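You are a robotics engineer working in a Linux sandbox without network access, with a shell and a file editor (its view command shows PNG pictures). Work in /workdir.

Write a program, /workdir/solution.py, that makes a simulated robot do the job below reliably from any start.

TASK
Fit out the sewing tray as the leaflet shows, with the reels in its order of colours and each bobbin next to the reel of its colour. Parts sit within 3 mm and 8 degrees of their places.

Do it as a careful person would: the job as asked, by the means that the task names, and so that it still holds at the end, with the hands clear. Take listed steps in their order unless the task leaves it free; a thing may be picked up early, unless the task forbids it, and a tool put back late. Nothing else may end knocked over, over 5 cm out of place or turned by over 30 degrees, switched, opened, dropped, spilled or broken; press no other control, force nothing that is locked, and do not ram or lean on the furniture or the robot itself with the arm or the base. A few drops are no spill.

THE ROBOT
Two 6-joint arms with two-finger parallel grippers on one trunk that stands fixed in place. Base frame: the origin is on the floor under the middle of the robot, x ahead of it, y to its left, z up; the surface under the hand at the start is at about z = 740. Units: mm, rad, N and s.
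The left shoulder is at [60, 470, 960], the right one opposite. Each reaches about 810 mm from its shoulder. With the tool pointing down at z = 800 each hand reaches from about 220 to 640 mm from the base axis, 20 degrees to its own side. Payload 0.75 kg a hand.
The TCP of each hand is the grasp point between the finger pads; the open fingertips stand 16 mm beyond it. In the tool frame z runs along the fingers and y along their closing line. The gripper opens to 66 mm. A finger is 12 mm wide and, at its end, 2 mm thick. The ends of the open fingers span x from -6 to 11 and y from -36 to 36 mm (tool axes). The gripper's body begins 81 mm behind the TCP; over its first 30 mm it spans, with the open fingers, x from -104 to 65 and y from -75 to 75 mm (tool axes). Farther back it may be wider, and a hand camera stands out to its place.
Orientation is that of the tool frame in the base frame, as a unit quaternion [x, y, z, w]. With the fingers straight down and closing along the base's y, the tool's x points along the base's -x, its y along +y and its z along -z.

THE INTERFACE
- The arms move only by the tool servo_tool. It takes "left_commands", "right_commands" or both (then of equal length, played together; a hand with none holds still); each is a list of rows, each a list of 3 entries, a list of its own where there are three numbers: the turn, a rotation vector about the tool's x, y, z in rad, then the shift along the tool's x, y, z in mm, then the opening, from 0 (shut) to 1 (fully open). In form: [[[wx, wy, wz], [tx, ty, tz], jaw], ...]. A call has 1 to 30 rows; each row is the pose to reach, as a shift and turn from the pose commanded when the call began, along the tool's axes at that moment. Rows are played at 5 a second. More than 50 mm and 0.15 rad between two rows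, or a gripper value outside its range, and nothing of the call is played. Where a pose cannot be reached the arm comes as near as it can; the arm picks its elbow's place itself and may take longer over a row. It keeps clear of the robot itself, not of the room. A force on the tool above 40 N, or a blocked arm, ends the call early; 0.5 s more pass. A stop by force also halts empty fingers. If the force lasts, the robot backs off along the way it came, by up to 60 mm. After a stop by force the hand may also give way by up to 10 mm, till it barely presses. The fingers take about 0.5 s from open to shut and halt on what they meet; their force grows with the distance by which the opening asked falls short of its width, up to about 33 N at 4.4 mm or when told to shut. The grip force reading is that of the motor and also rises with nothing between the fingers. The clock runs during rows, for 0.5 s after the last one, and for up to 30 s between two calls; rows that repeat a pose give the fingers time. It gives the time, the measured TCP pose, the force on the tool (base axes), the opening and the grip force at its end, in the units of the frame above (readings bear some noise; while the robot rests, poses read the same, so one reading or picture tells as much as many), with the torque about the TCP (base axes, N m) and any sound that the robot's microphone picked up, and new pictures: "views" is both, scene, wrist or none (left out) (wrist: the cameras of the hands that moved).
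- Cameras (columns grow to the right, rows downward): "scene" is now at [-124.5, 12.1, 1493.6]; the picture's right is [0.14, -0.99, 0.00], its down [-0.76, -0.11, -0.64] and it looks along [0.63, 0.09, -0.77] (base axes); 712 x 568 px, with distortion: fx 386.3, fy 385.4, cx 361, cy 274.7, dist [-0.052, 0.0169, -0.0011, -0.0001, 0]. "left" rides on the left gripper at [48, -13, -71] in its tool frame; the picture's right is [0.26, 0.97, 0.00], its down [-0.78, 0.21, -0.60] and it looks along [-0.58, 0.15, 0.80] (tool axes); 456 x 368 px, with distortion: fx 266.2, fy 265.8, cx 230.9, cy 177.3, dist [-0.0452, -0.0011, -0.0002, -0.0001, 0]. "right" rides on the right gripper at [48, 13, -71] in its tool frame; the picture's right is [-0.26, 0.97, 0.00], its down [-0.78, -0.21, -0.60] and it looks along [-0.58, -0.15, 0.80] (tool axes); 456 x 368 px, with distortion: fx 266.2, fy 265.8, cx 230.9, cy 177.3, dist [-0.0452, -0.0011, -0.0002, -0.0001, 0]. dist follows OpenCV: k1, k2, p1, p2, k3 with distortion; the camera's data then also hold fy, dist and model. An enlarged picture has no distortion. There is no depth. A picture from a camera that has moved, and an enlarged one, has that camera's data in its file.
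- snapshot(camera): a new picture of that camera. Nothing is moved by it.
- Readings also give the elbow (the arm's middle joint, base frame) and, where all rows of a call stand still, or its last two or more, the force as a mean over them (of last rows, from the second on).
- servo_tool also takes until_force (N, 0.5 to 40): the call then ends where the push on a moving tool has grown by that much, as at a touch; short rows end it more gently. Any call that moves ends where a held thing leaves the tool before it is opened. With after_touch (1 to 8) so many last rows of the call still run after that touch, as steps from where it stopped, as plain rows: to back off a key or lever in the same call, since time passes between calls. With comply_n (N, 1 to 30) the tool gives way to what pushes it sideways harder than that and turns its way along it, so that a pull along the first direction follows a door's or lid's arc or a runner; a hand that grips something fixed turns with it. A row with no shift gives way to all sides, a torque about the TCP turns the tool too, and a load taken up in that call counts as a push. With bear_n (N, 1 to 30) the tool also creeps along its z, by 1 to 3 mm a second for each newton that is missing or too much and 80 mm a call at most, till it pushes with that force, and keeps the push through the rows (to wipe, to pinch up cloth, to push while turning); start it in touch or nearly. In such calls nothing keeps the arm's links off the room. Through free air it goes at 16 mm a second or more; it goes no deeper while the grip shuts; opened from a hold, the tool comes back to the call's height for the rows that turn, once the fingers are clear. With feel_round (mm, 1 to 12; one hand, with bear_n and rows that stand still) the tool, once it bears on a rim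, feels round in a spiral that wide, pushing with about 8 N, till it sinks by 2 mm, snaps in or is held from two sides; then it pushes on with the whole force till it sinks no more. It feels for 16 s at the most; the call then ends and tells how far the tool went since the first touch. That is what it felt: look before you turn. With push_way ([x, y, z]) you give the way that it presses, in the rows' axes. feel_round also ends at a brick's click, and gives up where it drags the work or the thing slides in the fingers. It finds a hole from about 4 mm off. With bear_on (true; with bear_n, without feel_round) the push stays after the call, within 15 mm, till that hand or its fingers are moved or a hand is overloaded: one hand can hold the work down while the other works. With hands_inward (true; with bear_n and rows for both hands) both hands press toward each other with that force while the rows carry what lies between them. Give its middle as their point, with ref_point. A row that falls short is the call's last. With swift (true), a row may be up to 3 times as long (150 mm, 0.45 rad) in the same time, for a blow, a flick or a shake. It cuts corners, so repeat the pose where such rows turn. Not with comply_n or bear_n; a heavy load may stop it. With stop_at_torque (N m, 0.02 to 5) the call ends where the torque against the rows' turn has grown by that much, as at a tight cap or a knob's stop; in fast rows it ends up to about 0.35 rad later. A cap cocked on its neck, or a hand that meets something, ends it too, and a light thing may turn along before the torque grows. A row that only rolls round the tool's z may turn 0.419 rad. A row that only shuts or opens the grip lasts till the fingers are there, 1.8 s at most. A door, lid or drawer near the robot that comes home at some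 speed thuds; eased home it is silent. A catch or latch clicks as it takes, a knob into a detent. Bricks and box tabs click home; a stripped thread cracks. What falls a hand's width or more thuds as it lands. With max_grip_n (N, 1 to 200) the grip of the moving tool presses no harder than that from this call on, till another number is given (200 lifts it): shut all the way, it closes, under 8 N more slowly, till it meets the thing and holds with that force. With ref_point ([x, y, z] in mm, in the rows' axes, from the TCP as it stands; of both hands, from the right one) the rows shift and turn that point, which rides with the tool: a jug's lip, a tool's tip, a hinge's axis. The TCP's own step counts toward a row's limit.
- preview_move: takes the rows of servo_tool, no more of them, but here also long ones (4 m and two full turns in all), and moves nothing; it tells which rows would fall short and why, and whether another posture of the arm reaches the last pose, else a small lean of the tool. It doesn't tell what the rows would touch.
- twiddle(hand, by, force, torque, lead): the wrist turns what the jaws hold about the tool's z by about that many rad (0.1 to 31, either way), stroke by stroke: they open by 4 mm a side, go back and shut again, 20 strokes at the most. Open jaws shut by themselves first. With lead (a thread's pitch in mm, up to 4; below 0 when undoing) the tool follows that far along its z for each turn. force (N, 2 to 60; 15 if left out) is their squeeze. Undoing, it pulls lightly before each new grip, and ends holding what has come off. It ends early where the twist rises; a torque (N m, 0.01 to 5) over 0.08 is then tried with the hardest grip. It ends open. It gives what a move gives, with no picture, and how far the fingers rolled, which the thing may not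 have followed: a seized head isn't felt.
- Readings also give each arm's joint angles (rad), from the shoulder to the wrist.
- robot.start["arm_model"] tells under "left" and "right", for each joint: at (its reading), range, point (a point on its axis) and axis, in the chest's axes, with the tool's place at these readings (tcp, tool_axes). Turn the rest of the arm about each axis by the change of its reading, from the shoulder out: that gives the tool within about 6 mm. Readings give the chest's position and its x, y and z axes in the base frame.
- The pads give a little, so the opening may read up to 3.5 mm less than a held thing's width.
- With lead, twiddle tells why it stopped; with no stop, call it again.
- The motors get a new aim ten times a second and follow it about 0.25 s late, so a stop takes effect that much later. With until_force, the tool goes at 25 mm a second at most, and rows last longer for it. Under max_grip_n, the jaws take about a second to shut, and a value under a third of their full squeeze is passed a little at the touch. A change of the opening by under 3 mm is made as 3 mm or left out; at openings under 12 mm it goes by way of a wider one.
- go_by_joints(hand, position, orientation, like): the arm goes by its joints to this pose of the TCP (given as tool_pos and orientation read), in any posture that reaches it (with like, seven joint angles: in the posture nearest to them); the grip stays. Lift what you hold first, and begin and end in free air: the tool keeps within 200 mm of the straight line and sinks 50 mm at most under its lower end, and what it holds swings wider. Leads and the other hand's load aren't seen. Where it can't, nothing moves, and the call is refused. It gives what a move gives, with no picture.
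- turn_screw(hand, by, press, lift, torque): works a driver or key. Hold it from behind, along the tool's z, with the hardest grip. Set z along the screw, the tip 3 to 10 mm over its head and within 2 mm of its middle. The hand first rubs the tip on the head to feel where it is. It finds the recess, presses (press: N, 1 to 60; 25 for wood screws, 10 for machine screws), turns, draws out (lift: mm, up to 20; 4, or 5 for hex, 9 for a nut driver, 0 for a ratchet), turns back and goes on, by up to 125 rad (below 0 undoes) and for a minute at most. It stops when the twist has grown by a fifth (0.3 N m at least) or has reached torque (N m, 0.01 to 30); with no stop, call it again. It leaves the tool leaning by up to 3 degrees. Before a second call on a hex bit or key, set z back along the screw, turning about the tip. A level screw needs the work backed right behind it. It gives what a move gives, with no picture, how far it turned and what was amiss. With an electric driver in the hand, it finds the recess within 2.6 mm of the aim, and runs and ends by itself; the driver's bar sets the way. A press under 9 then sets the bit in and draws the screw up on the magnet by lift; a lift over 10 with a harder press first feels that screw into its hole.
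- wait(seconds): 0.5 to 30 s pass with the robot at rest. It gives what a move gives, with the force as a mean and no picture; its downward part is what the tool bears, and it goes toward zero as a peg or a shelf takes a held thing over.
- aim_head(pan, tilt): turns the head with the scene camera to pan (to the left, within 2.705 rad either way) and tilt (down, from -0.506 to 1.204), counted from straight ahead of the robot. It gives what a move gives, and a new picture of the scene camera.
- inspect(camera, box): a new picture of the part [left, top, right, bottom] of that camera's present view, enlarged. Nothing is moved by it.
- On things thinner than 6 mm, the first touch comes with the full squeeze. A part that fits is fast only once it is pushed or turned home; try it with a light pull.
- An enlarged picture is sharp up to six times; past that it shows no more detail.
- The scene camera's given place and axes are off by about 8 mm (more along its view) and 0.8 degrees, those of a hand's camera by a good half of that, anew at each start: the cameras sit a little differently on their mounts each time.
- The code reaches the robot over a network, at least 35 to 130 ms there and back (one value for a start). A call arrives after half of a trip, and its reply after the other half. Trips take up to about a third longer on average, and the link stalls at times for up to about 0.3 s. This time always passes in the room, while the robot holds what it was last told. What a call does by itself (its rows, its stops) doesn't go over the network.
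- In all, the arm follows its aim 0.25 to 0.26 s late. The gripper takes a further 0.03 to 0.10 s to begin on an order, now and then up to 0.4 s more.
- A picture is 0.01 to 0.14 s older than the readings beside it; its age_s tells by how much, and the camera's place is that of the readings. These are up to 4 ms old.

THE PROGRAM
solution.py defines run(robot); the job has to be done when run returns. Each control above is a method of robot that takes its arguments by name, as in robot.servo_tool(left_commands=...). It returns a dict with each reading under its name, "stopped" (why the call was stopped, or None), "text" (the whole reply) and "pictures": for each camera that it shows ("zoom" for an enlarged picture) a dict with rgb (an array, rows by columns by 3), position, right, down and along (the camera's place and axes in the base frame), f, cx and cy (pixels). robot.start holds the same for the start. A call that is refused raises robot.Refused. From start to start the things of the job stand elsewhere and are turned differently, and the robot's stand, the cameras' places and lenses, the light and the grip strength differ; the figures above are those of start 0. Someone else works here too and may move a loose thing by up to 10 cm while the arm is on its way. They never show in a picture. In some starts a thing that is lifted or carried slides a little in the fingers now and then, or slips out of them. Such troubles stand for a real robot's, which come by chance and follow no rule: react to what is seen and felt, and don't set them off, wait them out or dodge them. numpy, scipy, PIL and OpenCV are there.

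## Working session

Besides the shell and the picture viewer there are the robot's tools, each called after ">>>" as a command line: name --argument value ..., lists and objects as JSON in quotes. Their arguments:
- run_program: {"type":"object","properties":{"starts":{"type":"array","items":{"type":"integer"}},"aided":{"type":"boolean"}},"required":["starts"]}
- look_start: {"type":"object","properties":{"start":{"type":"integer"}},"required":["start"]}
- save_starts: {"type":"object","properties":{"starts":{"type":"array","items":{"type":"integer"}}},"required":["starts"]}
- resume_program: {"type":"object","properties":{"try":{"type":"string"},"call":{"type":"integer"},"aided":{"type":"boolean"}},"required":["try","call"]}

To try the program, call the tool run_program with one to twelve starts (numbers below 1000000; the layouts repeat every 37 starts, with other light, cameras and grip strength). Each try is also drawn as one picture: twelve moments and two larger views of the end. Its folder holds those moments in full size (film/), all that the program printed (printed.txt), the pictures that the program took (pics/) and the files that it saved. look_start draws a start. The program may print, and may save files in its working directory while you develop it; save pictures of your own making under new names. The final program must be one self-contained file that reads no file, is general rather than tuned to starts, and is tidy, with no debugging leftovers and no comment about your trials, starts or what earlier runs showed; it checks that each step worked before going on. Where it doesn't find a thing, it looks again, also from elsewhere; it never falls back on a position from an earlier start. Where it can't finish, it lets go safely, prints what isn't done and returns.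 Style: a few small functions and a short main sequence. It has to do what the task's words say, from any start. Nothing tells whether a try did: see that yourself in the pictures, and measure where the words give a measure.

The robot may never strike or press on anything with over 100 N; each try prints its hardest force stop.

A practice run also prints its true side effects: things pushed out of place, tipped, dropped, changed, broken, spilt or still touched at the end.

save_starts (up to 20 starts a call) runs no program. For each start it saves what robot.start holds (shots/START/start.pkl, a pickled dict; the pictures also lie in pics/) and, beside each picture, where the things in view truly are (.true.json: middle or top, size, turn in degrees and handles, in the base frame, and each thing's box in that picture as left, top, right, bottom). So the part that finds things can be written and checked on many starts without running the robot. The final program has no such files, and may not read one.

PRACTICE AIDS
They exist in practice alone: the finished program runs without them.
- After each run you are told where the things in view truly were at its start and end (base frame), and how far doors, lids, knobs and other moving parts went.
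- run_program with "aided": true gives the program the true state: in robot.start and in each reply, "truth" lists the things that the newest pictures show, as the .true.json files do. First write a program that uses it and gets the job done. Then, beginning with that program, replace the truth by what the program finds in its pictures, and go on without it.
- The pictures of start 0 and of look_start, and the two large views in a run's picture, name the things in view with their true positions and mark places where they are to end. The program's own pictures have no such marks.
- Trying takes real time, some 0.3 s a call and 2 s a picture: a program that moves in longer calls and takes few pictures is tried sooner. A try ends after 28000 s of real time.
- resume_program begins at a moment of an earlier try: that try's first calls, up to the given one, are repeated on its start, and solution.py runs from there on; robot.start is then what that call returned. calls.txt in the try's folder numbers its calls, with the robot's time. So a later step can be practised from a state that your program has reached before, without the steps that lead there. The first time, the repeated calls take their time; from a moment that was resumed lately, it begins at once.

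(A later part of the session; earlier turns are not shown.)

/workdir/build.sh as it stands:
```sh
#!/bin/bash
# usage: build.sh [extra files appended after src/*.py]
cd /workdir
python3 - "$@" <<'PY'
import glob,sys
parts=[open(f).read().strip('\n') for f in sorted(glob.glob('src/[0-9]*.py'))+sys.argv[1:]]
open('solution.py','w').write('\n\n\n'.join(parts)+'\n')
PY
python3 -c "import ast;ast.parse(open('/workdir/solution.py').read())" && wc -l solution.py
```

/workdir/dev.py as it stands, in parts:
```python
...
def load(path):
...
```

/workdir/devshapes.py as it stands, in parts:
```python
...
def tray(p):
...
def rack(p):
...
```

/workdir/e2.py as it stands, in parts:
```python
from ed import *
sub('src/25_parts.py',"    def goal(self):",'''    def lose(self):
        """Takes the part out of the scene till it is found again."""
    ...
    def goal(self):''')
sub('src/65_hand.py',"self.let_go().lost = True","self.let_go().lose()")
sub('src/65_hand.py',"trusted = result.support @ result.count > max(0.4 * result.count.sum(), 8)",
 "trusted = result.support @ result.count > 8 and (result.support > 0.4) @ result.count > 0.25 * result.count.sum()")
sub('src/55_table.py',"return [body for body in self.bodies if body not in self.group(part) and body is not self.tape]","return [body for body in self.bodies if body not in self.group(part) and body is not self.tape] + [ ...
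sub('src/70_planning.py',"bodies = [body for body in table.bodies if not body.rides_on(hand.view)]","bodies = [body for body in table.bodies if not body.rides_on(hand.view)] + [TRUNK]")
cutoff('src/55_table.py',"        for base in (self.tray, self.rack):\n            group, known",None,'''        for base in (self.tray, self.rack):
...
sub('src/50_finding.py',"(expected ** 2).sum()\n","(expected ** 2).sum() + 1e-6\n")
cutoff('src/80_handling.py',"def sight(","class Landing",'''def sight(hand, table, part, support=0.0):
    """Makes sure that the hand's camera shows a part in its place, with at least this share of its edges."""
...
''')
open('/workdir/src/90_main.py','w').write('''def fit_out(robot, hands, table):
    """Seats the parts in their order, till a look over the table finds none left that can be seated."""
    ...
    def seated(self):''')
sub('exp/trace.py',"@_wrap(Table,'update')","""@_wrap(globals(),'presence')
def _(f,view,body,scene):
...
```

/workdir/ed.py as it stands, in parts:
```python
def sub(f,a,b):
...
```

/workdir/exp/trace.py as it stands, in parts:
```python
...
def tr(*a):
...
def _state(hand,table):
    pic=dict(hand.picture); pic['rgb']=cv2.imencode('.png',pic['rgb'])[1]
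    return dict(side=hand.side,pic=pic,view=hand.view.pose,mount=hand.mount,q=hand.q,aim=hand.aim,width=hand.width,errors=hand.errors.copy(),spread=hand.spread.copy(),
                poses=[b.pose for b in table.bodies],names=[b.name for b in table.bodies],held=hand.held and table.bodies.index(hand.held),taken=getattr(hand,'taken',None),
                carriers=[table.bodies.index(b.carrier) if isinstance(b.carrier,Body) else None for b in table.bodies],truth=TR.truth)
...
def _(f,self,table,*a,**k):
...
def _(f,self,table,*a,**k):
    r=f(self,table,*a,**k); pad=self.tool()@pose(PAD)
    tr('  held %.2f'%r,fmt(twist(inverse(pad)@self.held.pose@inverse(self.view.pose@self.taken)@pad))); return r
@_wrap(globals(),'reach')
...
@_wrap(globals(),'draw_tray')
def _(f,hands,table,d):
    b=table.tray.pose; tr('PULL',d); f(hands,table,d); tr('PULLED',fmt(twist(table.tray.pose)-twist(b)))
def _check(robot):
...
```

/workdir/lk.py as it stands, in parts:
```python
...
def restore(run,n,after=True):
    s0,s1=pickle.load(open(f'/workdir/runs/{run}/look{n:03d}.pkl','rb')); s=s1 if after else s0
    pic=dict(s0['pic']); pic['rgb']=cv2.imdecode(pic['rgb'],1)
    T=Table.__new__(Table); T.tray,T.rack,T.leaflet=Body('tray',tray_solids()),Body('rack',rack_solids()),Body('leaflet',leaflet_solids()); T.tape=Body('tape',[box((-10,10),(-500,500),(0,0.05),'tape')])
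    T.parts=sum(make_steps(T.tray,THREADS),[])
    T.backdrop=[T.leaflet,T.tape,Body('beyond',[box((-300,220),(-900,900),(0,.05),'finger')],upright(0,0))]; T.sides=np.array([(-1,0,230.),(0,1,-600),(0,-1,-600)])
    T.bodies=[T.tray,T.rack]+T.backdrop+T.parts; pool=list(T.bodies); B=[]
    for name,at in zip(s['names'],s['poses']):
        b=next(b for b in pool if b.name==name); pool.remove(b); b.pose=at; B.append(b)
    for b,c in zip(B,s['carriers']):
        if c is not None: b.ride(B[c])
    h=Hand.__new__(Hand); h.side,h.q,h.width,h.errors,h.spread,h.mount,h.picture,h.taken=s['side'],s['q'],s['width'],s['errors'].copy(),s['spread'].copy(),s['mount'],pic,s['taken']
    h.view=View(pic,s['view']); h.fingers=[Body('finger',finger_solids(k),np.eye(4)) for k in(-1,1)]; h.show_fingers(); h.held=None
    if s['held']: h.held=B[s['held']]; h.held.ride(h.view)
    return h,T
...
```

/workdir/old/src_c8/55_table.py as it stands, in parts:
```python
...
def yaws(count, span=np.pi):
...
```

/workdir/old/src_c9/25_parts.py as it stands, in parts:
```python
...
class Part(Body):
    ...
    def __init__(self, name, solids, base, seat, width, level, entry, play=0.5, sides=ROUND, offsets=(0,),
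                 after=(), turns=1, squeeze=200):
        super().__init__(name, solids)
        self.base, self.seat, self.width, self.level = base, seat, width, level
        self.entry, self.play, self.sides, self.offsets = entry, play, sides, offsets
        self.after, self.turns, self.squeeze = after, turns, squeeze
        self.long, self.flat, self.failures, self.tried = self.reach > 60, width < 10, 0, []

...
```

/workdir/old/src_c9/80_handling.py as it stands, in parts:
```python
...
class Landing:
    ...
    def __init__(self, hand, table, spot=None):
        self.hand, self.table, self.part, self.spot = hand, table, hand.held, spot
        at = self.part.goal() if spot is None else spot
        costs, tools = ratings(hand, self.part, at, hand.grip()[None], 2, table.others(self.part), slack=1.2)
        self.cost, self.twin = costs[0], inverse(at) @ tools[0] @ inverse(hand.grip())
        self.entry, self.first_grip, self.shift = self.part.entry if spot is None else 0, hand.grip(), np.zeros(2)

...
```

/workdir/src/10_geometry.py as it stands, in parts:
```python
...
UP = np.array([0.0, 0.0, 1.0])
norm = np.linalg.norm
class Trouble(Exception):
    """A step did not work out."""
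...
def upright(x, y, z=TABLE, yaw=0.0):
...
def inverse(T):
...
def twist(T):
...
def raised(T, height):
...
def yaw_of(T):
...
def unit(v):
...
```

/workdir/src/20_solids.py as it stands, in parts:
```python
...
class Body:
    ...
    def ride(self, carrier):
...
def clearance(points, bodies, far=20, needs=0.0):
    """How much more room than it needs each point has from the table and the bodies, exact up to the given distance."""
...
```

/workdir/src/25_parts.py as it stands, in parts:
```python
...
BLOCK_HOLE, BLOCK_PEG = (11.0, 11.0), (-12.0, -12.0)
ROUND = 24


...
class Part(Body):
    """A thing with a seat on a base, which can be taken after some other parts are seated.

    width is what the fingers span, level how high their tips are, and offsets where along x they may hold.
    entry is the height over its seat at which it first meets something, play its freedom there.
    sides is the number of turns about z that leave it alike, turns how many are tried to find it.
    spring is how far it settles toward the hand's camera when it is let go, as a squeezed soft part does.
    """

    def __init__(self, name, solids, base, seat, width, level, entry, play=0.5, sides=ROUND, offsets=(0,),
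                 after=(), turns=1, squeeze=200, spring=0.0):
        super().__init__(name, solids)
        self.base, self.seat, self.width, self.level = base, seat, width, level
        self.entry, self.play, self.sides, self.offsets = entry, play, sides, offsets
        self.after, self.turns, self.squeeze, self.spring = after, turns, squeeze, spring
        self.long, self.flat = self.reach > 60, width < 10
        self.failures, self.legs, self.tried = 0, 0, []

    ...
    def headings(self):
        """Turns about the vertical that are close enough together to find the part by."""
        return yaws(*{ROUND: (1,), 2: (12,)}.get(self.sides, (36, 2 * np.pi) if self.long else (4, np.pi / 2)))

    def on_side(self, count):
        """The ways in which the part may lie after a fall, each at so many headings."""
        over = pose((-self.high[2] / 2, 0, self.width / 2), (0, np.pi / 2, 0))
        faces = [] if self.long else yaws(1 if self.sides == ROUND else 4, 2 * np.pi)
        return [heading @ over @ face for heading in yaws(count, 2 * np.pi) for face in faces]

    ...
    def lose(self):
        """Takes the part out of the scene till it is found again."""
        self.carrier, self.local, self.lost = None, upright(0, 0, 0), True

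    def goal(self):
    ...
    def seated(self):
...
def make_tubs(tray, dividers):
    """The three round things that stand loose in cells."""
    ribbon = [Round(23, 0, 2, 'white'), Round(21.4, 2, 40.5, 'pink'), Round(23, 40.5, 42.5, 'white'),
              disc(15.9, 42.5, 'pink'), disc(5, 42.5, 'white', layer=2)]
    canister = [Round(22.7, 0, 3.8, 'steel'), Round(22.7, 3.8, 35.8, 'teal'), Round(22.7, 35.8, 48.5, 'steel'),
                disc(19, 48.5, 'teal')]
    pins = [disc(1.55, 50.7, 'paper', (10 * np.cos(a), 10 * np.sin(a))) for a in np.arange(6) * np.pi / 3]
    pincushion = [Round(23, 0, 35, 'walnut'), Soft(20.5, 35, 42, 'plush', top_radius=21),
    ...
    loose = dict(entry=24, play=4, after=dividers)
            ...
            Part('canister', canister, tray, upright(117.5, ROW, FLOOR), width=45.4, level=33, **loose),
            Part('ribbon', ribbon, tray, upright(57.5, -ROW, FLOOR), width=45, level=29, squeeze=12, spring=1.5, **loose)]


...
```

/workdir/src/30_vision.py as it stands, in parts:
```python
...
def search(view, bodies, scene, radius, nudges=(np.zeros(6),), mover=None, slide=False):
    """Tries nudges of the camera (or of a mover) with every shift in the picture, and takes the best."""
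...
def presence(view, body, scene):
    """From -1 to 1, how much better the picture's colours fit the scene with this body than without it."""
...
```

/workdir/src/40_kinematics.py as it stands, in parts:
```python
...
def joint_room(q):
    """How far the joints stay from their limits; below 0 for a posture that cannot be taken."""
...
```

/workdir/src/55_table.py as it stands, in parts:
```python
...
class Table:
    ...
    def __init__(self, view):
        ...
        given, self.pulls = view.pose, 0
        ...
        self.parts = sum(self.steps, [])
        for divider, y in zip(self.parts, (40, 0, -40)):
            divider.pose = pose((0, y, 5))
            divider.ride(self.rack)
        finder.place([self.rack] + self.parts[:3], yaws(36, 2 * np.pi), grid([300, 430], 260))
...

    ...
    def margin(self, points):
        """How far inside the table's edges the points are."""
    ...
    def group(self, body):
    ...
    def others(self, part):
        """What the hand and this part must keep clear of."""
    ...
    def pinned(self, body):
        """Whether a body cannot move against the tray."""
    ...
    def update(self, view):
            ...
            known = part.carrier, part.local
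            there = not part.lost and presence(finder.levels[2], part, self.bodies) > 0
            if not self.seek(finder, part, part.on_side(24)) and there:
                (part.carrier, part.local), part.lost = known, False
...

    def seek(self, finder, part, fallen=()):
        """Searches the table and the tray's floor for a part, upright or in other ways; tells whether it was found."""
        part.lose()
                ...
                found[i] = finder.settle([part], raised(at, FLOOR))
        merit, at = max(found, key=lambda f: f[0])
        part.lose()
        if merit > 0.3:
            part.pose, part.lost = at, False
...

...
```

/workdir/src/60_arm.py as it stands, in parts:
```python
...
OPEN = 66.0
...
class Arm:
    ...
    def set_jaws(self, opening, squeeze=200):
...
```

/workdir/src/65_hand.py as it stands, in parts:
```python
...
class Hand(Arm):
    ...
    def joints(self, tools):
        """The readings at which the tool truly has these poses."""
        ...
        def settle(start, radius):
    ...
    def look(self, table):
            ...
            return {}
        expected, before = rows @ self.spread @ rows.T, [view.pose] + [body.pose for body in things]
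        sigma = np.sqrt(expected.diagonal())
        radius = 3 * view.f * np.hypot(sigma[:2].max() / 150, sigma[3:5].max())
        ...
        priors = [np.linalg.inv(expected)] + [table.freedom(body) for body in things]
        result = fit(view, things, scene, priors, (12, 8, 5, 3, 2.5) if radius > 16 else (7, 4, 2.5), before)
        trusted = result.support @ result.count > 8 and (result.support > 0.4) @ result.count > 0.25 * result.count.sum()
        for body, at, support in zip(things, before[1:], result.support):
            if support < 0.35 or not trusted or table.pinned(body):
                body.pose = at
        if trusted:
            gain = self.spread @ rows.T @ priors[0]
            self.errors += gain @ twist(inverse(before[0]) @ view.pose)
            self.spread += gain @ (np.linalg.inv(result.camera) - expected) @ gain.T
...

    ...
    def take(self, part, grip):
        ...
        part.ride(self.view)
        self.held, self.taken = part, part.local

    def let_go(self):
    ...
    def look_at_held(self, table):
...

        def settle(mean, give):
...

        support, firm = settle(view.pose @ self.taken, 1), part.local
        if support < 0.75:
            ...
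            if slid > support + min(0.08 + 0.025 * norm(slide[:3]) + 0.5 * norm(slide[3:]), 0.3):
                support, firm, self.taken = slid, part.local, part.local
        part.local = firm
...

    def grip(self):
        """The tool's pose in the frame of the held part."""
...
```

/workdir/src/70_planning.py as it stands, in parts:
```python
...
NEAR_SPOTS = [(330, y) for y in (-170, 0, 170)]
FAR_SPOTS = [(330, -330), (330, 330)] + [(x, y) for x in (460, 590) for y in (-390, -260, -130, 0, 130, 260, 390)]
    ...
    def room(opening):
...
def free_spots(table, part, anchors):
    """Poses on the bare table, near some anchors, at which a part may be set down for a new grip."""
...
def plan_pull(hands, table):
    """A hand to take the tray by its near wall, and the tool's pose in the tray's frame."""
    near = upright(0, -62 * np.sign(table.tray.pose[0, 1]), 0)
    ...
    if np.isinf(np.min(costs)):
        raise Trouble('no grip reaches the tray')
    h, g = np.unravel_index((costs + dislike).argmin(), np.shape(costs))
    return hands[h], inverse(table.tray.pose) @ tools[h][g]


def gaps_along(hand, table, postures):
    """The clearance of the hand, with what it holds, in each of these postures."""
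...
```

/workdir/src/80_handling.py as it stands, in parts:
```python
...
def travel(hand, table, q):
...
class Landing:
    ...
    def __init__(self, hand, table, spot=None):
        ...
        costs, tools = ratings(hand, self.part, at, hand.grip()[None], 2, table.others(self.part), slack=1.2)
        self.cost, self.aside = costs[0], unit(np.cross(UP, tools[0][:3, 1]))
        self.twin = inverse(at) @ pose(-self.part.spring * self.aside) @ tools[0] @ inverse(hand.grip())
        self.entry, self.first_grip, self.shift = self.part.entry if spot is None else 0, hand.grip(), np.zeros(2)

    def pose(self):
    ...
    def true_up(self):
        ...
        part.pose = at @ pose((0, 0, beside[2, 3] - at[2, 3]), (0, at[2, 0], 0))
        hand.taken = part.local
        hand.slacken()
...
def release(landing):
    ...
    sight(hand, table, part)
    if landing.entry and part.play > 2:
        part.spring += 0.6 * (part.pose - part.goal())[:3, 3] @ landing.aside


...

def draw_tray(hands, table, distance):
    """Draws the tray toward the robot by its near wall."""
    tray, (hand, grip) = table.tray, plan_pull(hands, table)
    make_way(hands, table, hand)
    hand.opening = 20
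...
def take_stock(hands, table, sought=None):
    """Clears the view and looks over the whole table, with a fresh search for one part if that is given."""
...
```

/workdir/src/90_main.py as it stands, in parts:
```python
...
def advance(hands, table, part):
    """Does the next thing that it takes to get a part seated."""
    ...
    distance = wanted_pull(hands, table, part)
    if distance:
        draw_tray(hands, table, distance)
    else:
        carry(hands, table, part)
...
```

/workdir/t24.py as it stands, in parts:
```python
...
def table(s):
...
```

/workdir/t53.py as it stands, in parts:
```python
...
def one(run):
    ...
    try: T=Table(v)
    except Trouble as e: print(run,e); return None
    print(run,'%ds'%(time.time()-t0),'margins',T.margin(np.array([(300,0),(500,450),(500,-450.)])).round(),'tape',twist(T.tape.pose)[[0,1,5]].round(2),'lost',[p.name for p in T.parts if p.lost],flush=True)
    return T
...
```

View /workdir/v/a.png

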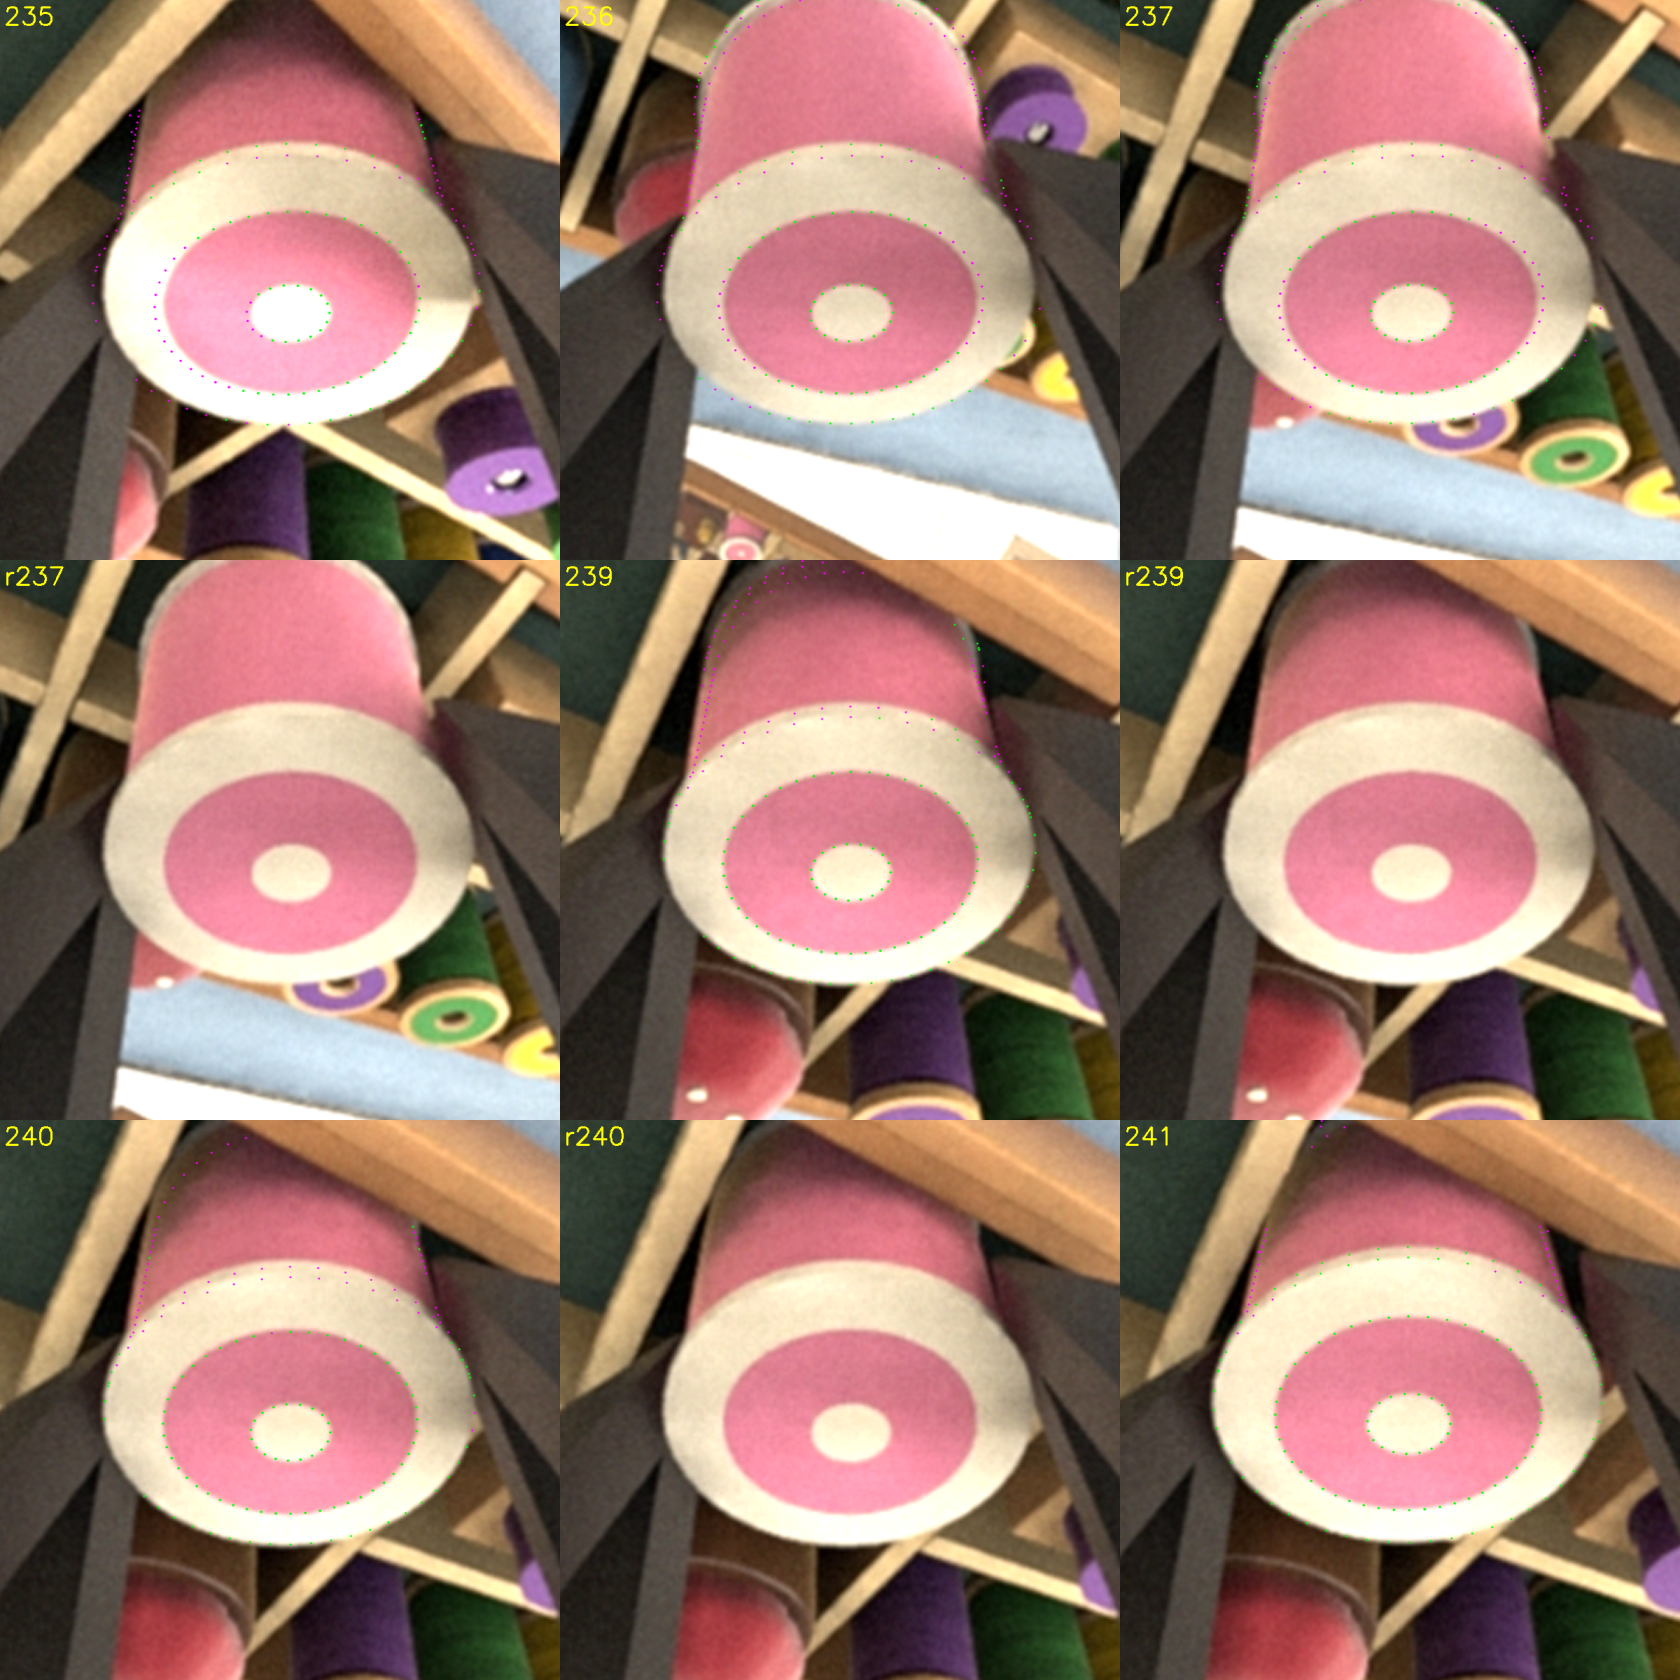

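```bash
cd /workdir
python3 - <<'EOF'
import json,glob,re,numpy as np
o=[]
for n in range(37):
    T=json.load(open(f'/workdir/shots/{n}/pics/000_scene.true.json')); T=T if isinstance(T,list) else T.get('things',T)
    L=[t for t in T if t['name']=='long divider']; S=[t for t in T if t['name']=='short divider']
    if L and S:
        a=np.radians(L[0]['yaw']); d=np.array(S[0]['centre'][:2])-L[0]['centre'][:2]; o.append('%d:%d,%d'%(n,d@(np.cos(a),np.sin(a)),d@(-np.sin(a),np.cos(a))))
print(' '.join(o))
rows=[]
for f in sorted(glob.glob('/workdir/runs/02[345]_*/trace.txt')):
    if '025_start85' in f: continue
    s=open(f).read()
    for m in re.finditer(r'PLAN (\w+) divider (\w+) tilt (-?\d+) cost \S+ grip \[ *(\S+)(.*?)(?=PLAN|\Z)',s,re.S):
        if 'VIA' in m[5].split('\n')[0]: continue
        for k,a in enumerate(m[5].split('ATTEMPT')[1:]):
            L=[(float(x[0]),*map(float,x[1].split()),*map(float,x[2].split())) for x in re.findall(r'LAND \w+ divider h (\S+) err (.*?) \| (.*?) F',a.split('RESULT')[0])]
            r=re.search(r'RESULT \w+ divider (\w+)',a)
            i=[j for j,x in enumerate(L) if 28<x[0]<35]
            if not r or not i or i[-1]+1>=len(L): continue
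            j=max(j for j in i if j+1<len(L) and L[j+1][0]<28) if any(j+1<len(L) and L[j+1][0]<28 for j in i) else None
            if j is None: continue
            rows.append((m[1],k,r[1]=='True',int(m[3]),float(m[4]),L[j],L[j+1],L[j+2] if j+2<len(L) else L[-1]))
import pickle; pickle.dump(rows,open('/workdir/v/rows.pkl','wb'))
for kind in('long','short'):
    for k in range(4):
        R=[r for r in rows if r[0]==kind and (r[1]==k or k==3 and r[1]>3)]
        if R: print(kind,k,len(R),'ok',sum(r[2] for r in R),'rim',sum(not r[2] and r[6][0]>=20.5 for r in R),'lap',sum(not r[2] and r[6][0]<20.5 for r in R))
EOF
```

```text
0:0,-80 1:0,-80 2:0,-80 3:0,-80 4:0,-80 5:0,-79 6:0,-79 7:0,-80 8:0,-79 9:0,-79 10:0,-80 11:0,-80 12:0,-80 13:0,-80 14:0,-80 15:0,-79 16:0,-80 17:0,-80 18:0,-80 19:0,-80 20:0,-80 21:0,-80 22:-1,-80 23:0,-80 24:0,-80 25:0,-80 26:0,-79 27:0,-80 28:0,-80 29:-1,-80 30:0,-79 31:0,-80 32:0,-80 33:0,-80 34:-1,-80 35:0,-80 36:0,-80
long 0 24 ok 14 rim 6 lap 4
long 1 8 ok 4 rim 3 lap 1
long 2 4 ok 2 rim 0 lap 2
long 3 9 ok 2 rim 7 lap 0
short 0 41 ok 22 rim 17 lap 2
short 1 20 ok 13 rim 7 lap 0
short 2 6 ok 3 rim 3 lap 0
short 3 7 ok 5 rim 2 lap 0
```

```bash
cd /workdir && sed -n '/^class Body/,$p' src/20_solids.py
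```

```text
class Body:
    """Solids that move together. A body that rides on a carrier moves with that."""

    lost = False

    def __init__(self, name, solids, at=None):
        self.name, self.solids, self.carrier, self.local = name, solids, None, at
        self.low = np.min([s.low for s in solids], 0)
        self.high = np.max([s.high for s in solids], 0)
        self.middle, self.reach = (self.low + self.high) / 2, norm(self.high - self.low) / 2

    @property
    def pose(self):
        return self.carrier.pose @ self.local if self.carrier else self.local

    @pose.setter
    def pose(self, at):
        self.local = inverse(self.carrier.pose) @ at if self.carrier else at

    def ride(self, carrier):
        at, self.carrier = self.pose, carrier
        self.pose = at

    def rides_on(self, other):
        return self.carrier is other or isinstance(self.carrier, Body) and self.carrier.rides_on(other)

    def centre(self):
        return apply(self.pose, self.middle)

    def corners(self):
        return apply(self.pose, list(itertools.product(*zip(self.low, self.high))))

    def berth(self):
        """How many times the usual distance is to be kept from the body."""
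        return 1

    def outline(self):
        """Points along all edges, in the body's frame."""
        return np.concatenate([points for solid in self.solids for points, _ in solid.edges(1e4 * UP, 9)])


def clearance(points, bodies, far=20, needs=0.0):
    """How much more room than it needs each point has from the table and the bodies, exact up to the given distance."""
    flat, needs = points.reshape(-1, 3), np.broadcast_to(needs, points.shape[:-1]).ravel()
    gaps = np.minimum(flat[:, 2] - TABLE - needs, far)
    for body in bodies:
        corners, berth = body.corners(), body.berth()
        near = np.flatnonzero(flat[:, 2] < corners[:, 2].max() + far * berth)
        near = near[((flat[near] > corners.min(0) - far * berth) & (flat[near] < corners.max(0) + far * berth)).all(1)]
        local = apply(inverse(body.pose), flat[near])
        for solid in body.solids if len(near) else ():
            gaps[near] = np.minimum(gaps[near], (solid.distance(local) - needs[near]) / berth)
    return gaps.reshape(points.shape[:-1])
```

```bash
cd /workdir && python3 - <<'EOF'
from ed import *
sub('src/20_solids.py', """        at, self.carrier = self.pose, carrier
        self.pose = at
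""", """        \"\"\"Puts the body on a carrier where it is; home keeps its pose on that.\"\"\"
        at, self.carrier = self.pose, carrier
        self.pose = at
        self.home = self.local
""")
sub('src/65_hand.py', "        self.held, self.taken = part, part.local\n", "        self.held = part\n")
sub('src/65_hand.py', "settle(view.pose @ self.taken, 1)", "settle(view.pose @ part.home, 1)")
sub('src/65_hand.py', "support, firm, self.taken = slid, part.local, part.local", "support, firm, part.home = slid, part.local, part.local")
sub('src/80_handling.py', "hand.taken = part.local", "part.home = part.local")
sub('src/65_hand.py', """        expected, before = rows @ self.spread @ rows.T, [view.pose] + [body.pose for body in things]
""", """        for divider in table.group(table.rack)[1:]:
            divider.local = divider.home
        expected, before, known = rows @ self.spread @ rows.T, view.pose, [body.local for body in things]
""")
sub('src/65_hand.py', "(7, 4, 2.5), before)\n", "(7, 4, 2.5),\n                     [before] + [body.pose for body in things])\n")
sub('src/65_hand.py', """        for body, at, support in zip(things, before[1:], result.support):
            if support < 0.35 or not trusted or table.pinned(body):
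                body.pose = at
""", """        for body, local, support in zip(things, known, result.support):
            if support < 0.35 or not trusted or table.pinned(body):
                body.local = local
""")
sub('src/65_hand.py', "twist(inverse(before[0]) @ view.pose)", "twist(inverse(before) @ view.pose)")
# heading hint
sub('src/25_parts.py', """        \"\"\"Turns about the vertical that are close enough together to find the part by.\"\"\"
        return yaws(*{ROUND: (1,), 2: (12,)}.get(self.sides, (36, 2 * np.pi) if self.long else (4, np.pi / 2)))
""", """        \"\"\"Turns about the vertical that are close enough together to find the part by.

        The ends of the long divider are hard to tell apart from afar, so it is taken not to have swung round.
        \"\"\"
        if self.long and self.sides == 1:
            return [upright(0, 0, 0, self.heading + turn) for turn in np.linspace(-1.5, 1.5, 19)]
        return yaws(*{ROUND: (1,), 2: (12,), 1: (4, np.pi / 2)}[self.sides])
""")
sub('src/25_parts.py', """        self.carrier, self.local, self.lost = None, upright(0, 0, 0), True
""", """        if self.local is not None and not self.lost:
            self.heading = yaw_of(self.pose)
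        self.carrier, self.local, self.lost = None, upright(0, 0, 0), True
""")
# grooves
sub('src/55_table.py', """        for divider, y in zip(self.parts, (40, 0, -40)):
            divider.pose = pose((0, y, 5))
""", """        for divider, groove in zip(self.parts, GROOVES):
            divider.pose = groove
""")
sub('src/25_parts.py', "ROUND = 24\n", "GROOVES = [pose((0, y, 5)) for y in (40, 0, -40)]\nROUND = 24\n")
sub('src/55_table.py', """        merit, at = max(found, key=lambda f: f[0])
        part.lose()
""", """        for at in self.rack.pose @ GROOVES if part.flat else ():
            if all(norm((other.pose - at)[:3, 3]) > 20 for other in self.parts if other is not part):
                found.append(finder.settle([part], at))
        merit, at = max(found, key=lambda f: f[0])
        part.lose()
""")
sub('src/55_table.py', "Searches the table and the tray's floor for a part,", "Searches table, tray and rack for a part,")
sub('src/55_table.py', "presence(finder.levels[2], part, self.bodies) > 0\n", "presence(finder.levels[2], part, self.bodies) > -0.6 * part.seated()\n")
# pull
sub('src/90_main.py', """    if distance:
        draw_tray(hands, table, distance)
""", """    hold = distance and plan_pull(hands, table)
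    if hold:
        draw_tray(hands, table, *hold, distance)
""")
sub('src/80_handling.py', "def draw_tray(hands, table, distance):", "def draw_tray(hands, table, hand, grip, distance):")
sub('src/80_handling.py', "    tray, (hand, grip) = table.tray, plan_pull(hands, table)\n", "    tray = table.tray\n")
sub('src/70_planning.py', """        raise Trouble('no grip reaches the tray')
""", "        return None\n")
sub('src/70_planning.py', "and the tool's pose in the tray's frame.", "and the tool's pose in the tray's frame, if there is room.")
# ribbon: no spring; stricter when just let go
sub('src/25_parts.py', "    spring is how far it settles toward the hand's camera when it is let go, as a squeezed soft part does.\n", "")
sub('src/25_parts.py', "squeeze=200, spring=0.0):", "squeeze=200):")
sub('src/25_parts.py', "self.after, self.turns, self.squeeze, self.spring = after, turns, squeeze, spring", "self.after, self.turns, self.squeeze = after, turns, squeeze")
sub('src/25_parts.py', "squeeze=12, spring=1.5,", "squeeze=4,")
sub('src/80_handling.py', """        self.cost, self.aside = costs[0], unit(np.cross(UP, tools[0][:3, 1]))
        self.twin = inverse(at) @ pose(-self.part.spring * self.aside) @ tools[0] @ inverse(hand.grip())
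""", """        self.cost, self.twin = costs[0], inverse(at) @ tools[0] @ inverse(hand.grip())
""")
sub('src/80_handling.py', """    if landing.entry and part.play > 2:
        part.spring += 0.6 * (part.pose - part.goal())[:3, 3] @ landing.aside
""", """    if part.play > 2 and norm((part.pose - part.goal())[:3, 3]) > 1.4 + 0.1 * part.legs:
        part.ride(None)
""")
sub('exp/trace.py', "taken=getattr(hand,'taken',None)", "taken=hand.held and hand.held.home")
sub('exp/trace.py', "self.view.pose@self.taken", "self.view.pose@self.held.home")
sub('exp/trace.py', "def _(f,hands,table,d):\n    b=table.tray.pose; tr('PULL',d); f(hands,table,d)", "def _(f,hands,table,*d):\n    b=table.tray.pose; tr('PULL',d[-1]); f(hands,table,*d)")
sub('lk.py', "h.held.ride(h.view)", "h.held.ride(h.view); h.held.home=h.taken")
EOF
grep -n "settle\b\|\.lost\b" src/*.py | head -30; cat exp/ins.py | head -30
```

```text
src/25_parts.py:92:        if self.local is not None and not self.lost:
src/25_parts.py:94:        self.carrier, self.local, self.lost = None, upright(0, 0, 0), True
src/25_parts.py:101:        hopeful = self.failures < 6 and self.legs < 16 and not self.lost
src/50_finding.py:131:    def settle(self, group, at):
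src/50_finding.py:154:            tries = [self.settle(group, turned(guess, 2 * np.pi * i / turns, centre)) for i in range(turns)]
src/55_table.py:52:        loose = [self.tray, self.rack] + [part for part in self.parts[3:] if not part.lost]
src/55_table.py:75:            finder.settle([leaflet], pose(foot - at[:3, 3]) @ at)
src/55_table.py:113:            found = [finder.settle(group, known)]
src/55_table.py:120:        doubtful = [part for part in about if part.lost or not self.confirms(finder, part)]
src/55_table.py:124:            there = not part.lost and presence(finder.levels[2], part, self.bodies) > -0.6 * part.seated()
src/55_table.py:126:                (part.carrier, part.local), part.lost = known, False
src/55_table.py:135:                found[i] = finder.settle([part], raised(at, FLOOR))
src/55_table.py:138:                found.append(finder.settle([part], at))
src/55_table.py:142:            part.pose, part.lost = at, False
src/55_table.py:144:        return not part.lost
src/55_table.py:162:            if not any(part.lost for part in table.parts):
src/65_hand.py:89:        def settle(start, radius):
src/65_hand.py:96:        _, best = max((settle(given @ pose((0, 0, depth)), 35) for depth in range(-15, 16, 3)), key=lambda f: f[0])
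src/65_hand.py:97:        self.mount = inverse(tool) @ settle(best, 4)[1]
src/65_hand.py:178:        def settle(mean, give):
src/65_hand.py:182:        support, firm = settle(view.pose @ part.home, 1), part.local
src/65_hand.py:185:            slid = settle(part.pose, 3)
PUSHES = np.array([upright(x, y, 0, turn) for x in np.linspace(-9, 9, 13) for y in np.linspace(-9, 9, 13) for turn in np.linspace(-0.06, 0.06, 11)])
def look_for_tray(self, table):
    view, tray, scene = self.view, table.tray, self.expose(table); b=tray.pose
    tray.pose = best_pose(view, tray, scene, tray.pose @ PUSHES, 2.5)
    fit(view, [tray], scene, [FAST, on_table(tray, 3, 0.015)], (7, 4))
    return twist(inverse(b)@tray.pose)
OUT=open('ins.txt','w')
def state(l,tag,near,tray=True):
    h=l.hand; half=l.part.high[0]; b=l.pose()
    if tray: look_for_tray(h,l.table)
    h.look(l.table); h.look_at_held(l.table)
    ends=np.array([(near*half,0,0),(-near*half,0,0)])
    e=apply(inverse(l.pose())@l.part.pose,ends)-ends; m=apply(inverse(b)@l.pose(),ends)-ends
    print('  %s X %.1f Y %.1f %.1f h %.1f | tray X %.1f Y %.1f %.1f | %s'%(tag,near*e[0,0],e[0,1]*l.sg,e[1,1]*l.sg,(h.tool()[2,3]-l.tool()[2,3]),near*m[0,0],m[0,1]*l.sg,m[1,1]*l.sg,_true(l)),file=OUT,flush=True)
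    return e
def trial(l,sg,kind):
    hand,half=l.hand,l.part.high[0]; l.sg=sg
    near=1 if apply(l.first_grip,PAD)[0]>=0 else -1
    l.true_up(); hand.look(l.table); hand.look_at_held(l.table); grip=hand.grip()
    def at(w,seat):
        x,y,h,roll=w
        return seat@pose((near*x,sg*y,l.entry+h),(-sg*roll,0,0))@grip
    W={'S':[(0,0,7,0),(0,0,-6,0)],
       'R':[(0,-2.5,7,.17),(0,-2.5,-3,.17),(0,3,-4,.17),(0,3,-8,0)],
       'X':[(-1,-2,7,.17),(-1,-2,-3,.17),(2,-1,-3.5,.17),(3,3.5,-4,.17),(3,3.5,-8,0)]}[kind]
    W=np.array(W,float)
    try: hand.postures([at(w,l.pose()) for w in W])
    except Trouble: print('  unreachable',file=OUT); return
    reach(hand,l.table,at(W[0],l.pose()),0.9,4); state(l,'W0',near,False)
    if hand.miss(at(W[0],l.pose()))>1.3: reach(hand,l.table,at(W[0],l.pose()),0.9,4); state(l,'W0',near,False)
```

```bash
cd /workdir && python3 - <<'EOF'
import pickle
k={n:round(pickle.load(open(f'shots/{n}/start.pkl','rb'))['left_tool_pos'][0],1) for n in (0,1,2,4,5,7,8,9)}
print(k)
open('exp/drop.py','w').write('''KEYS=%r
MODES={0:'rib',1:'rib',2:['red reel','blue reel','red bobbin','blue bobbin','canister'],4:['pincushion','ribbon','block','thimble','needle case'],
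       5:['red reel','blue reel','red bobbin','blue bobbin','canister'],7:['pincushion','ribbon','block','thimble','needle case'],8:['canister','block','thimble','needle case'],9:['red reel','red bobbin','pincushion','ribbon']}
_fit_out=fit_out
def fit_out(hands,table):
    mode=MODES[min(KEYS,key=lambda n:abs(KEYS[n]-hands[0].robot.start['left_tool_pos'][0]))]
    P={p.name:p for p in table.parts}
    for p in table.parts:
        if p.after and p.after[0].flat: p.after=()
    if mode=='rib':
        p=P['ribbon']; table.steps=[[p]]
        for k in range(12):
            p.squeeze=(2,3,5)[k%%3]; p.legs=0; p.tried=p.tried[-1:]
            if p.seated(): p.ride(None)
            try:
                advance(hands,table,p); d=(inverse(table.tray.pose)@p.pose-p.seat)[:2,3]; h=max(hands,key=lambda h:-h.tool()[2,3]); a=unit(np.cross(UP,h.tool()[:3,1])); w=(p.pose-p.goal())[:3,3]
                tr('RIB',p.squeeze,'miss',d,'aside %%.1f'%%(w@a))
            except Trouble: take_stock(hands,table)
        return
    todo=set(mode); keep=todo|({'rail'} if 'red bobbin' in todo else set())
    table.steps=[[p for p in step if p.name in keep] for step in table.steps]
    g=globals(); _place=g['place']
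    def place(l):
        hand,p=l.hand,l.part
        if p.name not in todo: return _place(l)
        todo.remove(p.name); best=None
        for spot in free_spots(table,p,FAR_SPOTS+NEAR_SPOTS):
            for tw in yaws(12,2*np.pi):
                for turn in (1.05,-1.05):
                    tool=raised(spot,95)@tw@hand.grip(); tool=pose(spot[:3,3]+(0,0,95))@pose(turn=turn*tool[:3,1])@pose(-spot[:3,3]-(0,0,95))@tool
                    if tool[2,2]>-0.55: continue
                    q=hand.joints(tool); room=joint_room(q); c=clearance(spot[:3,3][None]+(0,0,100),table.others(p),200)[0]+min(table.margin(spot[:3,3]),100)
                    if room>0.05 and gaps_along(hand,table,[q])[0]>10 and (best is None or c>best[0]): best=c,q
        travel(hand,table,best[1]); tr('DROP',p.name,p.pose[:3,3]); hand.let_go().lose(); hand.set_jaws(OPEN); hand.robot.wait(seconds=2)
        tr('DROPPED',[(t['centre'],t['tilt']) for t in hand.robot.aim_head(pan=0,tilt=0.8).get('truth',[]) if p.name.split()[-1] in t['name']])
        raise Trouble('dropped on purpose')
    g['place']=place
    _fit_out(hands,table)
''' % k)
EOF
./build.sh exp/trace.py exp/drop.py
```

```text
{0: 384.1, 1: 399.5, 2: 342.0, 4: 402.4, 5: 356.8, 7: 364.8, 8: 339.2, 9: 331.0}
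2128 solution.py
```

>>> run_program --starts '[0,1,2,4]' --aided true

```text
start 0: the program ran to its end; ended at 621 s after 322 calls; force stops 0; side effects: none; picture: runs/027_start0/film.png
truly, at the start (base frame, mm): sewing tray middle [480.0, 100.0, 761.0], turned -91.0 degrees; long divider middle [364.0, 67.0, 757.0], turned -84.0 degrees; short divider middle [284.0, 59.0, 757.0], turned -84.0 degrees; short divider middle [324.0, 63.0, 757.0], turned -84.0 degrees; bobbin rail middle [346.0, 525.0, 761.0], turned -167.0 degrees; cotton reel middle [410.0, 390.0, 761.0], turned 17.0 degrees; wound bobbin middle [308.0, 262.0, 746.0], turned 93.0 degrees; cotton reel middle [620.0, 275.0, 761.0], turned -129.0 degrees; wound bobbin middle [587.0, 490.0, 746.0], turned -151.0 degrees; cotton reel middle [538.0, 439.0, 761.0], turned 149.0 degrees; wound bobbin middle [555.0, 307.0, 746.0], turned -76.0 degrees; cotton reel middle [616.0, 222.0, 761.0], turned -99.0 degrees; wound bobbin middle [376.0, 294.0, 746.0], turned 25.0 degrees; cotton reel middle [520.0, 359.0, 761.0], turned 148.0 degrees; wound bobbin middle [269.0, 333.0, 746.0], turned 115.0 degrees; pincushion middle [300.0, -249.0, 765.0], turned 45.0 degrees
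truly, at the end (base frame, mm): sewing tray middle [480.0, 100.0, 761.0], turned -91.0 degrees; long divider middle [364.0, 67.0, 757.0], turned -84.0 degrees; short divider middle [284.0, 59.0, 757.0], turned -84.0 degrees; short divider middle [324.0, 63.0, 757.0], turned -84.0 degrees; wound bobbin middle [308.0, 262.0, 746.0], turned 93.0 degrees; cotton reel middle [620.0, 275.0, 761.0], turned -129.0 degrees; wound bobbin middle [555.0, 307.0, 746.0], turned -76.0 degrees; cotton reel middle [616.0, 222.0, 761.0], turned -99.0 degrees; wound bobbin middle [376.0, 294.0, 746.0], turned 25.0 degrees; pincushion middle [300.0, -249.0, 765.0], turned 45.0 degrees; button canister middle [593.0, -337.0, 764.0], turned 167.0 degrees; ribbon roll middle [450.0, 44.0, 769.0], turned 166.0 degrees; tool block middle [421.0, -201.0, 765.0], turned 25.0 degrees; brass thimble middle [386.0, -137.0, 751.0], turned 66.0 degrees; needle case middle [506.0, -125.0, 771.0], turned -92.0 degrees; divider rest middle [324.0, 63.0, 746.0], turned -84.0 degrees
Not done: long divider, short divider, short divider, red reel, blue reel, yellow reel, green reel, purple reel, rail, red bobbin, blue bobbin, yellow bobbin, green bobbin, purple bobbin, pincushion, canister, block, thimble, needle case

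start 1: the program ran to its end; ended at 597 s after 325 calls; force stops 0; side effects: none; picture: runs/027_start1/film.png
truly, at the start (base frame, mm): sewing tray middle [485.0, -60.0, 761.0], turned -94.0 degrees; long divider middle [365.0, 69.0, 757.0], turned -97.0 degrees; short divider middle [285.0, 79.0, 757.0], turned -97.0 degrees; short divider middle [325.0, 74.0, 757.0], turned -97.0 degrees; bobbin rail middle [451.0, 510.0, 761.0], turned 21.0 degrees; cotton reel middle [474.0, 290.0, 761.0], turned -95.0 degrees; wound bobbin middle [505.0, 152.0, 746.0], turned 59.0 degrees; cotton reel middle [621.0, 173.0, 761.0], turned -4.0 degrees; wound bobbin middle [427.0, 348.0, 746.0], turned 100.0 degrees; cotton reel middle [547.0, 345.0, 761.0], turned -10.0 degrees; wound bobbin middle [308.0, 272.0, 746.0], turned 133.0 degrees; cotton reel middle [568.0, 192.0, 761.0], turned -177.0 degrees; wound bobbin middle [433.0, 148.0, 746.0], turned -153.0 degrees; cotton reel middle [664.0, 232.0, 761.0], turned 172.0 degrees; wound bobbin middle [305.0, 346.0, 746.0], turned 124.0 degrees; pincushion middle [630.0, -87.0, 765.0], turned -100.0 degrees
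truly, at the end (base frame, mm): sewing tray middle [485.0, -60.0, 761.0], turned -94.0 degrees; long divider middle [365.0, 69.0, 757.0], turned -97.0 degrees; short divider middle [285.0, 79.0, 757.0], turned -97.0 degrees; short divider middle [325.0, 74.0, 757.0], turned -97.0 degrees; cotton reel middle [474.0, 290.0, 761.0], turned -95.0 degrees; wound bobbin middle [505.0, 152.0, 746.0], turned 59.0 degrees; cotton reel middle [621.0, 173.0, 761.0], turned -4.0 degrees; cotton reel middle [547.0, 345.0, 761.0], turned -10.0 degrees; cotton reel middle [568.0, 192.0, 761.0], turned -177.0 degrees; wound bobbin middle [433.0, 148.0, 746.0], turned -153.0 degrees; pincushion middle [630.0, -87.0, 765.0], turned -100.0 degrees; button canister middle [613.0, -256.0, 764.0], turned -107.0 degrees; ribbon roll middle [451.0, -116.0, 769.0], turned 76.0 degrees; tool block middle [368.0, -349.0, 765.0], turned -159.0 degrees; brass thimble middle [358.0, -239.0, 751.0], turned -153.0 degrees; needle case middle [281.0, -221.0, 771.0], turned -112.0 degrees
Not done: long divider, short divider, short divider, red reel, blue reel, yellow reel, green reel, purple reel, rail, red bobbin, blue bobbin, yellow bobbin, green bobbin, purple bobbin, pincushion, canister, block, thimble, needle case

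start 2: the program ran to its end; ended at 2185 s after 1269 calls; force stops 0; side effects: none; picture: runs/027_start2/film.png
truly, at the start (base frame, mm): sewing tray middle [556.0, -110.0, 761.0], turned -86.0 degrees; long divider middle [382.0, -166.0, 757.0], turned -77.0 degrees; short divider middle [304.0, -184.0, 757.0], turned -77.0 degrees; short divider middle [343.0, -175.0, 757.0], turned -77.0 degrees; bobbin rail middle [322.0, 148.0, 761.0], turned -100.0 degrees; cotton reel middle [397.0, 90.0, 761.0], turned -142.0 degrees; wound bobbin middle [394.0, 162.0, 746.0], turned -89.0 degrees; cotton reel middle [537.0, 85.0, 761.0], turned 19.0 degrees; wound bobbin middle [555.0, 319.0, 746.0], turned -107.0 degrees; cotton reel middle [638.0, 218.0, 761.0], turned -60.0 degrees; wound bobbin middle [474.0, 191.0, 746.0], turned -14.0 degrees; cotton reel middle [525.0, 142.0, 761.0], turned 78.0 degrees; wound bobbin middle [443.0, 113.0, 746.0], turned -170.0 degrees; cotton reel middle [567.0, 225.0, 761.0], turned -123.0 degrees; wound bobbin middle [385.0, 267.0, 746.0], turned 63.0 degrees; pincushion middle [291.0, -518.0, 765.0], turned -129.0 degrees
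truly, at the end (base frame, mm): sewing tray middle [557.0, -109.0, 761.0], turned -86.0 degrees; long divider middle [382.0, -166.0, 757.0], turned -77.0 degrees; short divider middle [304.0, -184.0, 757.0], turned -77.0 degrees; short divider middle [343.0, -175.0, 757.0], turned -77.0 degrees; bobbin rail middle [522.0, -52.0, 769.0], turned -86.0 degrees; cotton reel middle [578.0, 20.0, 769.0], turned 104.0 degrees; wound bobbin middle [517.0, 16.0, 786.0], turned -27.0 degrees; wound bobbin middle [443.0, 113.0, 746.0], turned -170.0 degrees; pincushion middle [291.0, -518.0, 765.0], turned -129.0 degrees; button canister middle [338.0, 33.0, 763.0], turned 30.0 degrees; ribbon roll middle [367.0, -435.0, 761.0], turned -167.0 degrees; tool block middle [512.0, -498.0, 765.0], turned 78.0 degrees; brass thimble middle [422.0, 7.0, 751.0], turned -66.0 degrees; needle case middle [655.0, -324.0, 771.0], turned -122.0 degrees
red reel: dropped on purpose
blue reel: dropped on purpose
red bobbin: dropped on purpose
blue bobbin: dropped on purpose
canister: dropped on purpose
Not done: long divider, short divider, short divider, yellow reel, green reel, purple reel, blue bobbin, yellow bobbin, green bobbin, purple bobbin, pincushion, canister, ribbon, block, thimble, needle case

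start 4: the program ran to its end; ended at 2142 s after 1173 calls; force stops 0; side effects: none; picture: runs/027_start4/film.png
truly, at the start (base frame, mm): sewing tray middle [549.0, 20.0, 761.0], turned -94.0 degrees; long divider middle [367.0, 110.0, 757.0], turned -88.0 degrees; short divider middle [287.0, 107.0, 757.0], turned -88.0 degrees; short divider middle [327.0, 109.0, 757.0], turned -88.0 degrees; bobbin rail middle [320.0, 325.0, 761.0], turned -96.0 degrees; cotton reel middle [500.0, 275.0, 761.0], turned -90.0 degrees; wound bobbin middle [415.0, 249.0, 746.0], turned 58.0 degrees; cotton reel middle [635.0, 282.0, 761.0], turned -45.0 degrees; wound bobbin middle [568.0, 478.0, 746.0], turned -91.0 degrees; cotton reel middle [741.0, 318.0, 761.0], turned 45.0 degrees; wound bobbin middle [563.0, 369.0, 746.0], turned -167.0 degrees; cotton reel middle [438.0, 193.0, 761.0], turned -140.0 degrees; wound bobbin middle [427.0, 294.0, 746.0], turned -71.0 degrees; cotton reel middle [688.0, 242.0, 761.0], turned -30.0 degrees; wound bobbin middle [475.0, 421.0, 746.0], turned 98.0 degrees; pincushion middle [576.0, -219.0, 765.0], turned -142.0 degrees
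truly, at the end (base frame, mm): sewing tray middle [549.0, 20.0, 761.0], turned -94.0 degrees; long divider middle [367.0, 110.0, 757.0], turned -88.0 degrees; short divider middle [287.0, 107.0, 757.0], turned -88.0 degrees; short divider middle [327.0, 109.0, 757.0], turned -88.0 degrees; bobbin rail middle [320.0, 325.0, 761.0], turned -96.0 degrees; cotton reel middle [500.0, 275.0, 761.0], turned -90.0 degrees; wound bobbin middle [415.0, 249.0, 746.0], turned 58.0 degrees; cotton reel middle [438.0, 193.0, 761.0], turned -140.0 degrees; wound bobbin middle [427.0, 294.0, 746.0], turned -71.0 degrees; cotton reel middle [688.0, 242.0, 761.0], turned -30.0 degrees; pincushion middle [320.0, -330.0, 763.0], turned -150.0 degrees; button canister middle [497.0, -219.0, 764.0], turned 11.0 degrees; ribbon roll middle [387.0, -297.0, 763.0], turned 31.0 degrees; tool block middle [476.0, -431.0, 760.0], turned -143.0 degrees; brass thimble middle [433.0, 123.0, 751.0], turned -32.0 degrees; needle case middle [378.0, -137.0, 771.0], turned -8.0 degrees
pincushion: dropped on purpose
ribbon: dropped on purpose
block: dropped on purpose
block: it is not where it should be
block: it is not where it should be
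block: it is not where it should be
block: it is not where it should be
block: the fingers did not close on it
Not done: long divider, short divider, short divider, red reel, blue reel, yellow reel, green reel, purple reel, rail, red bobbin, blue bobbin, yellow bobbin, green bobbin, purple bobbin, pincushion, canister, ribbon, block, thimble, needle case
```

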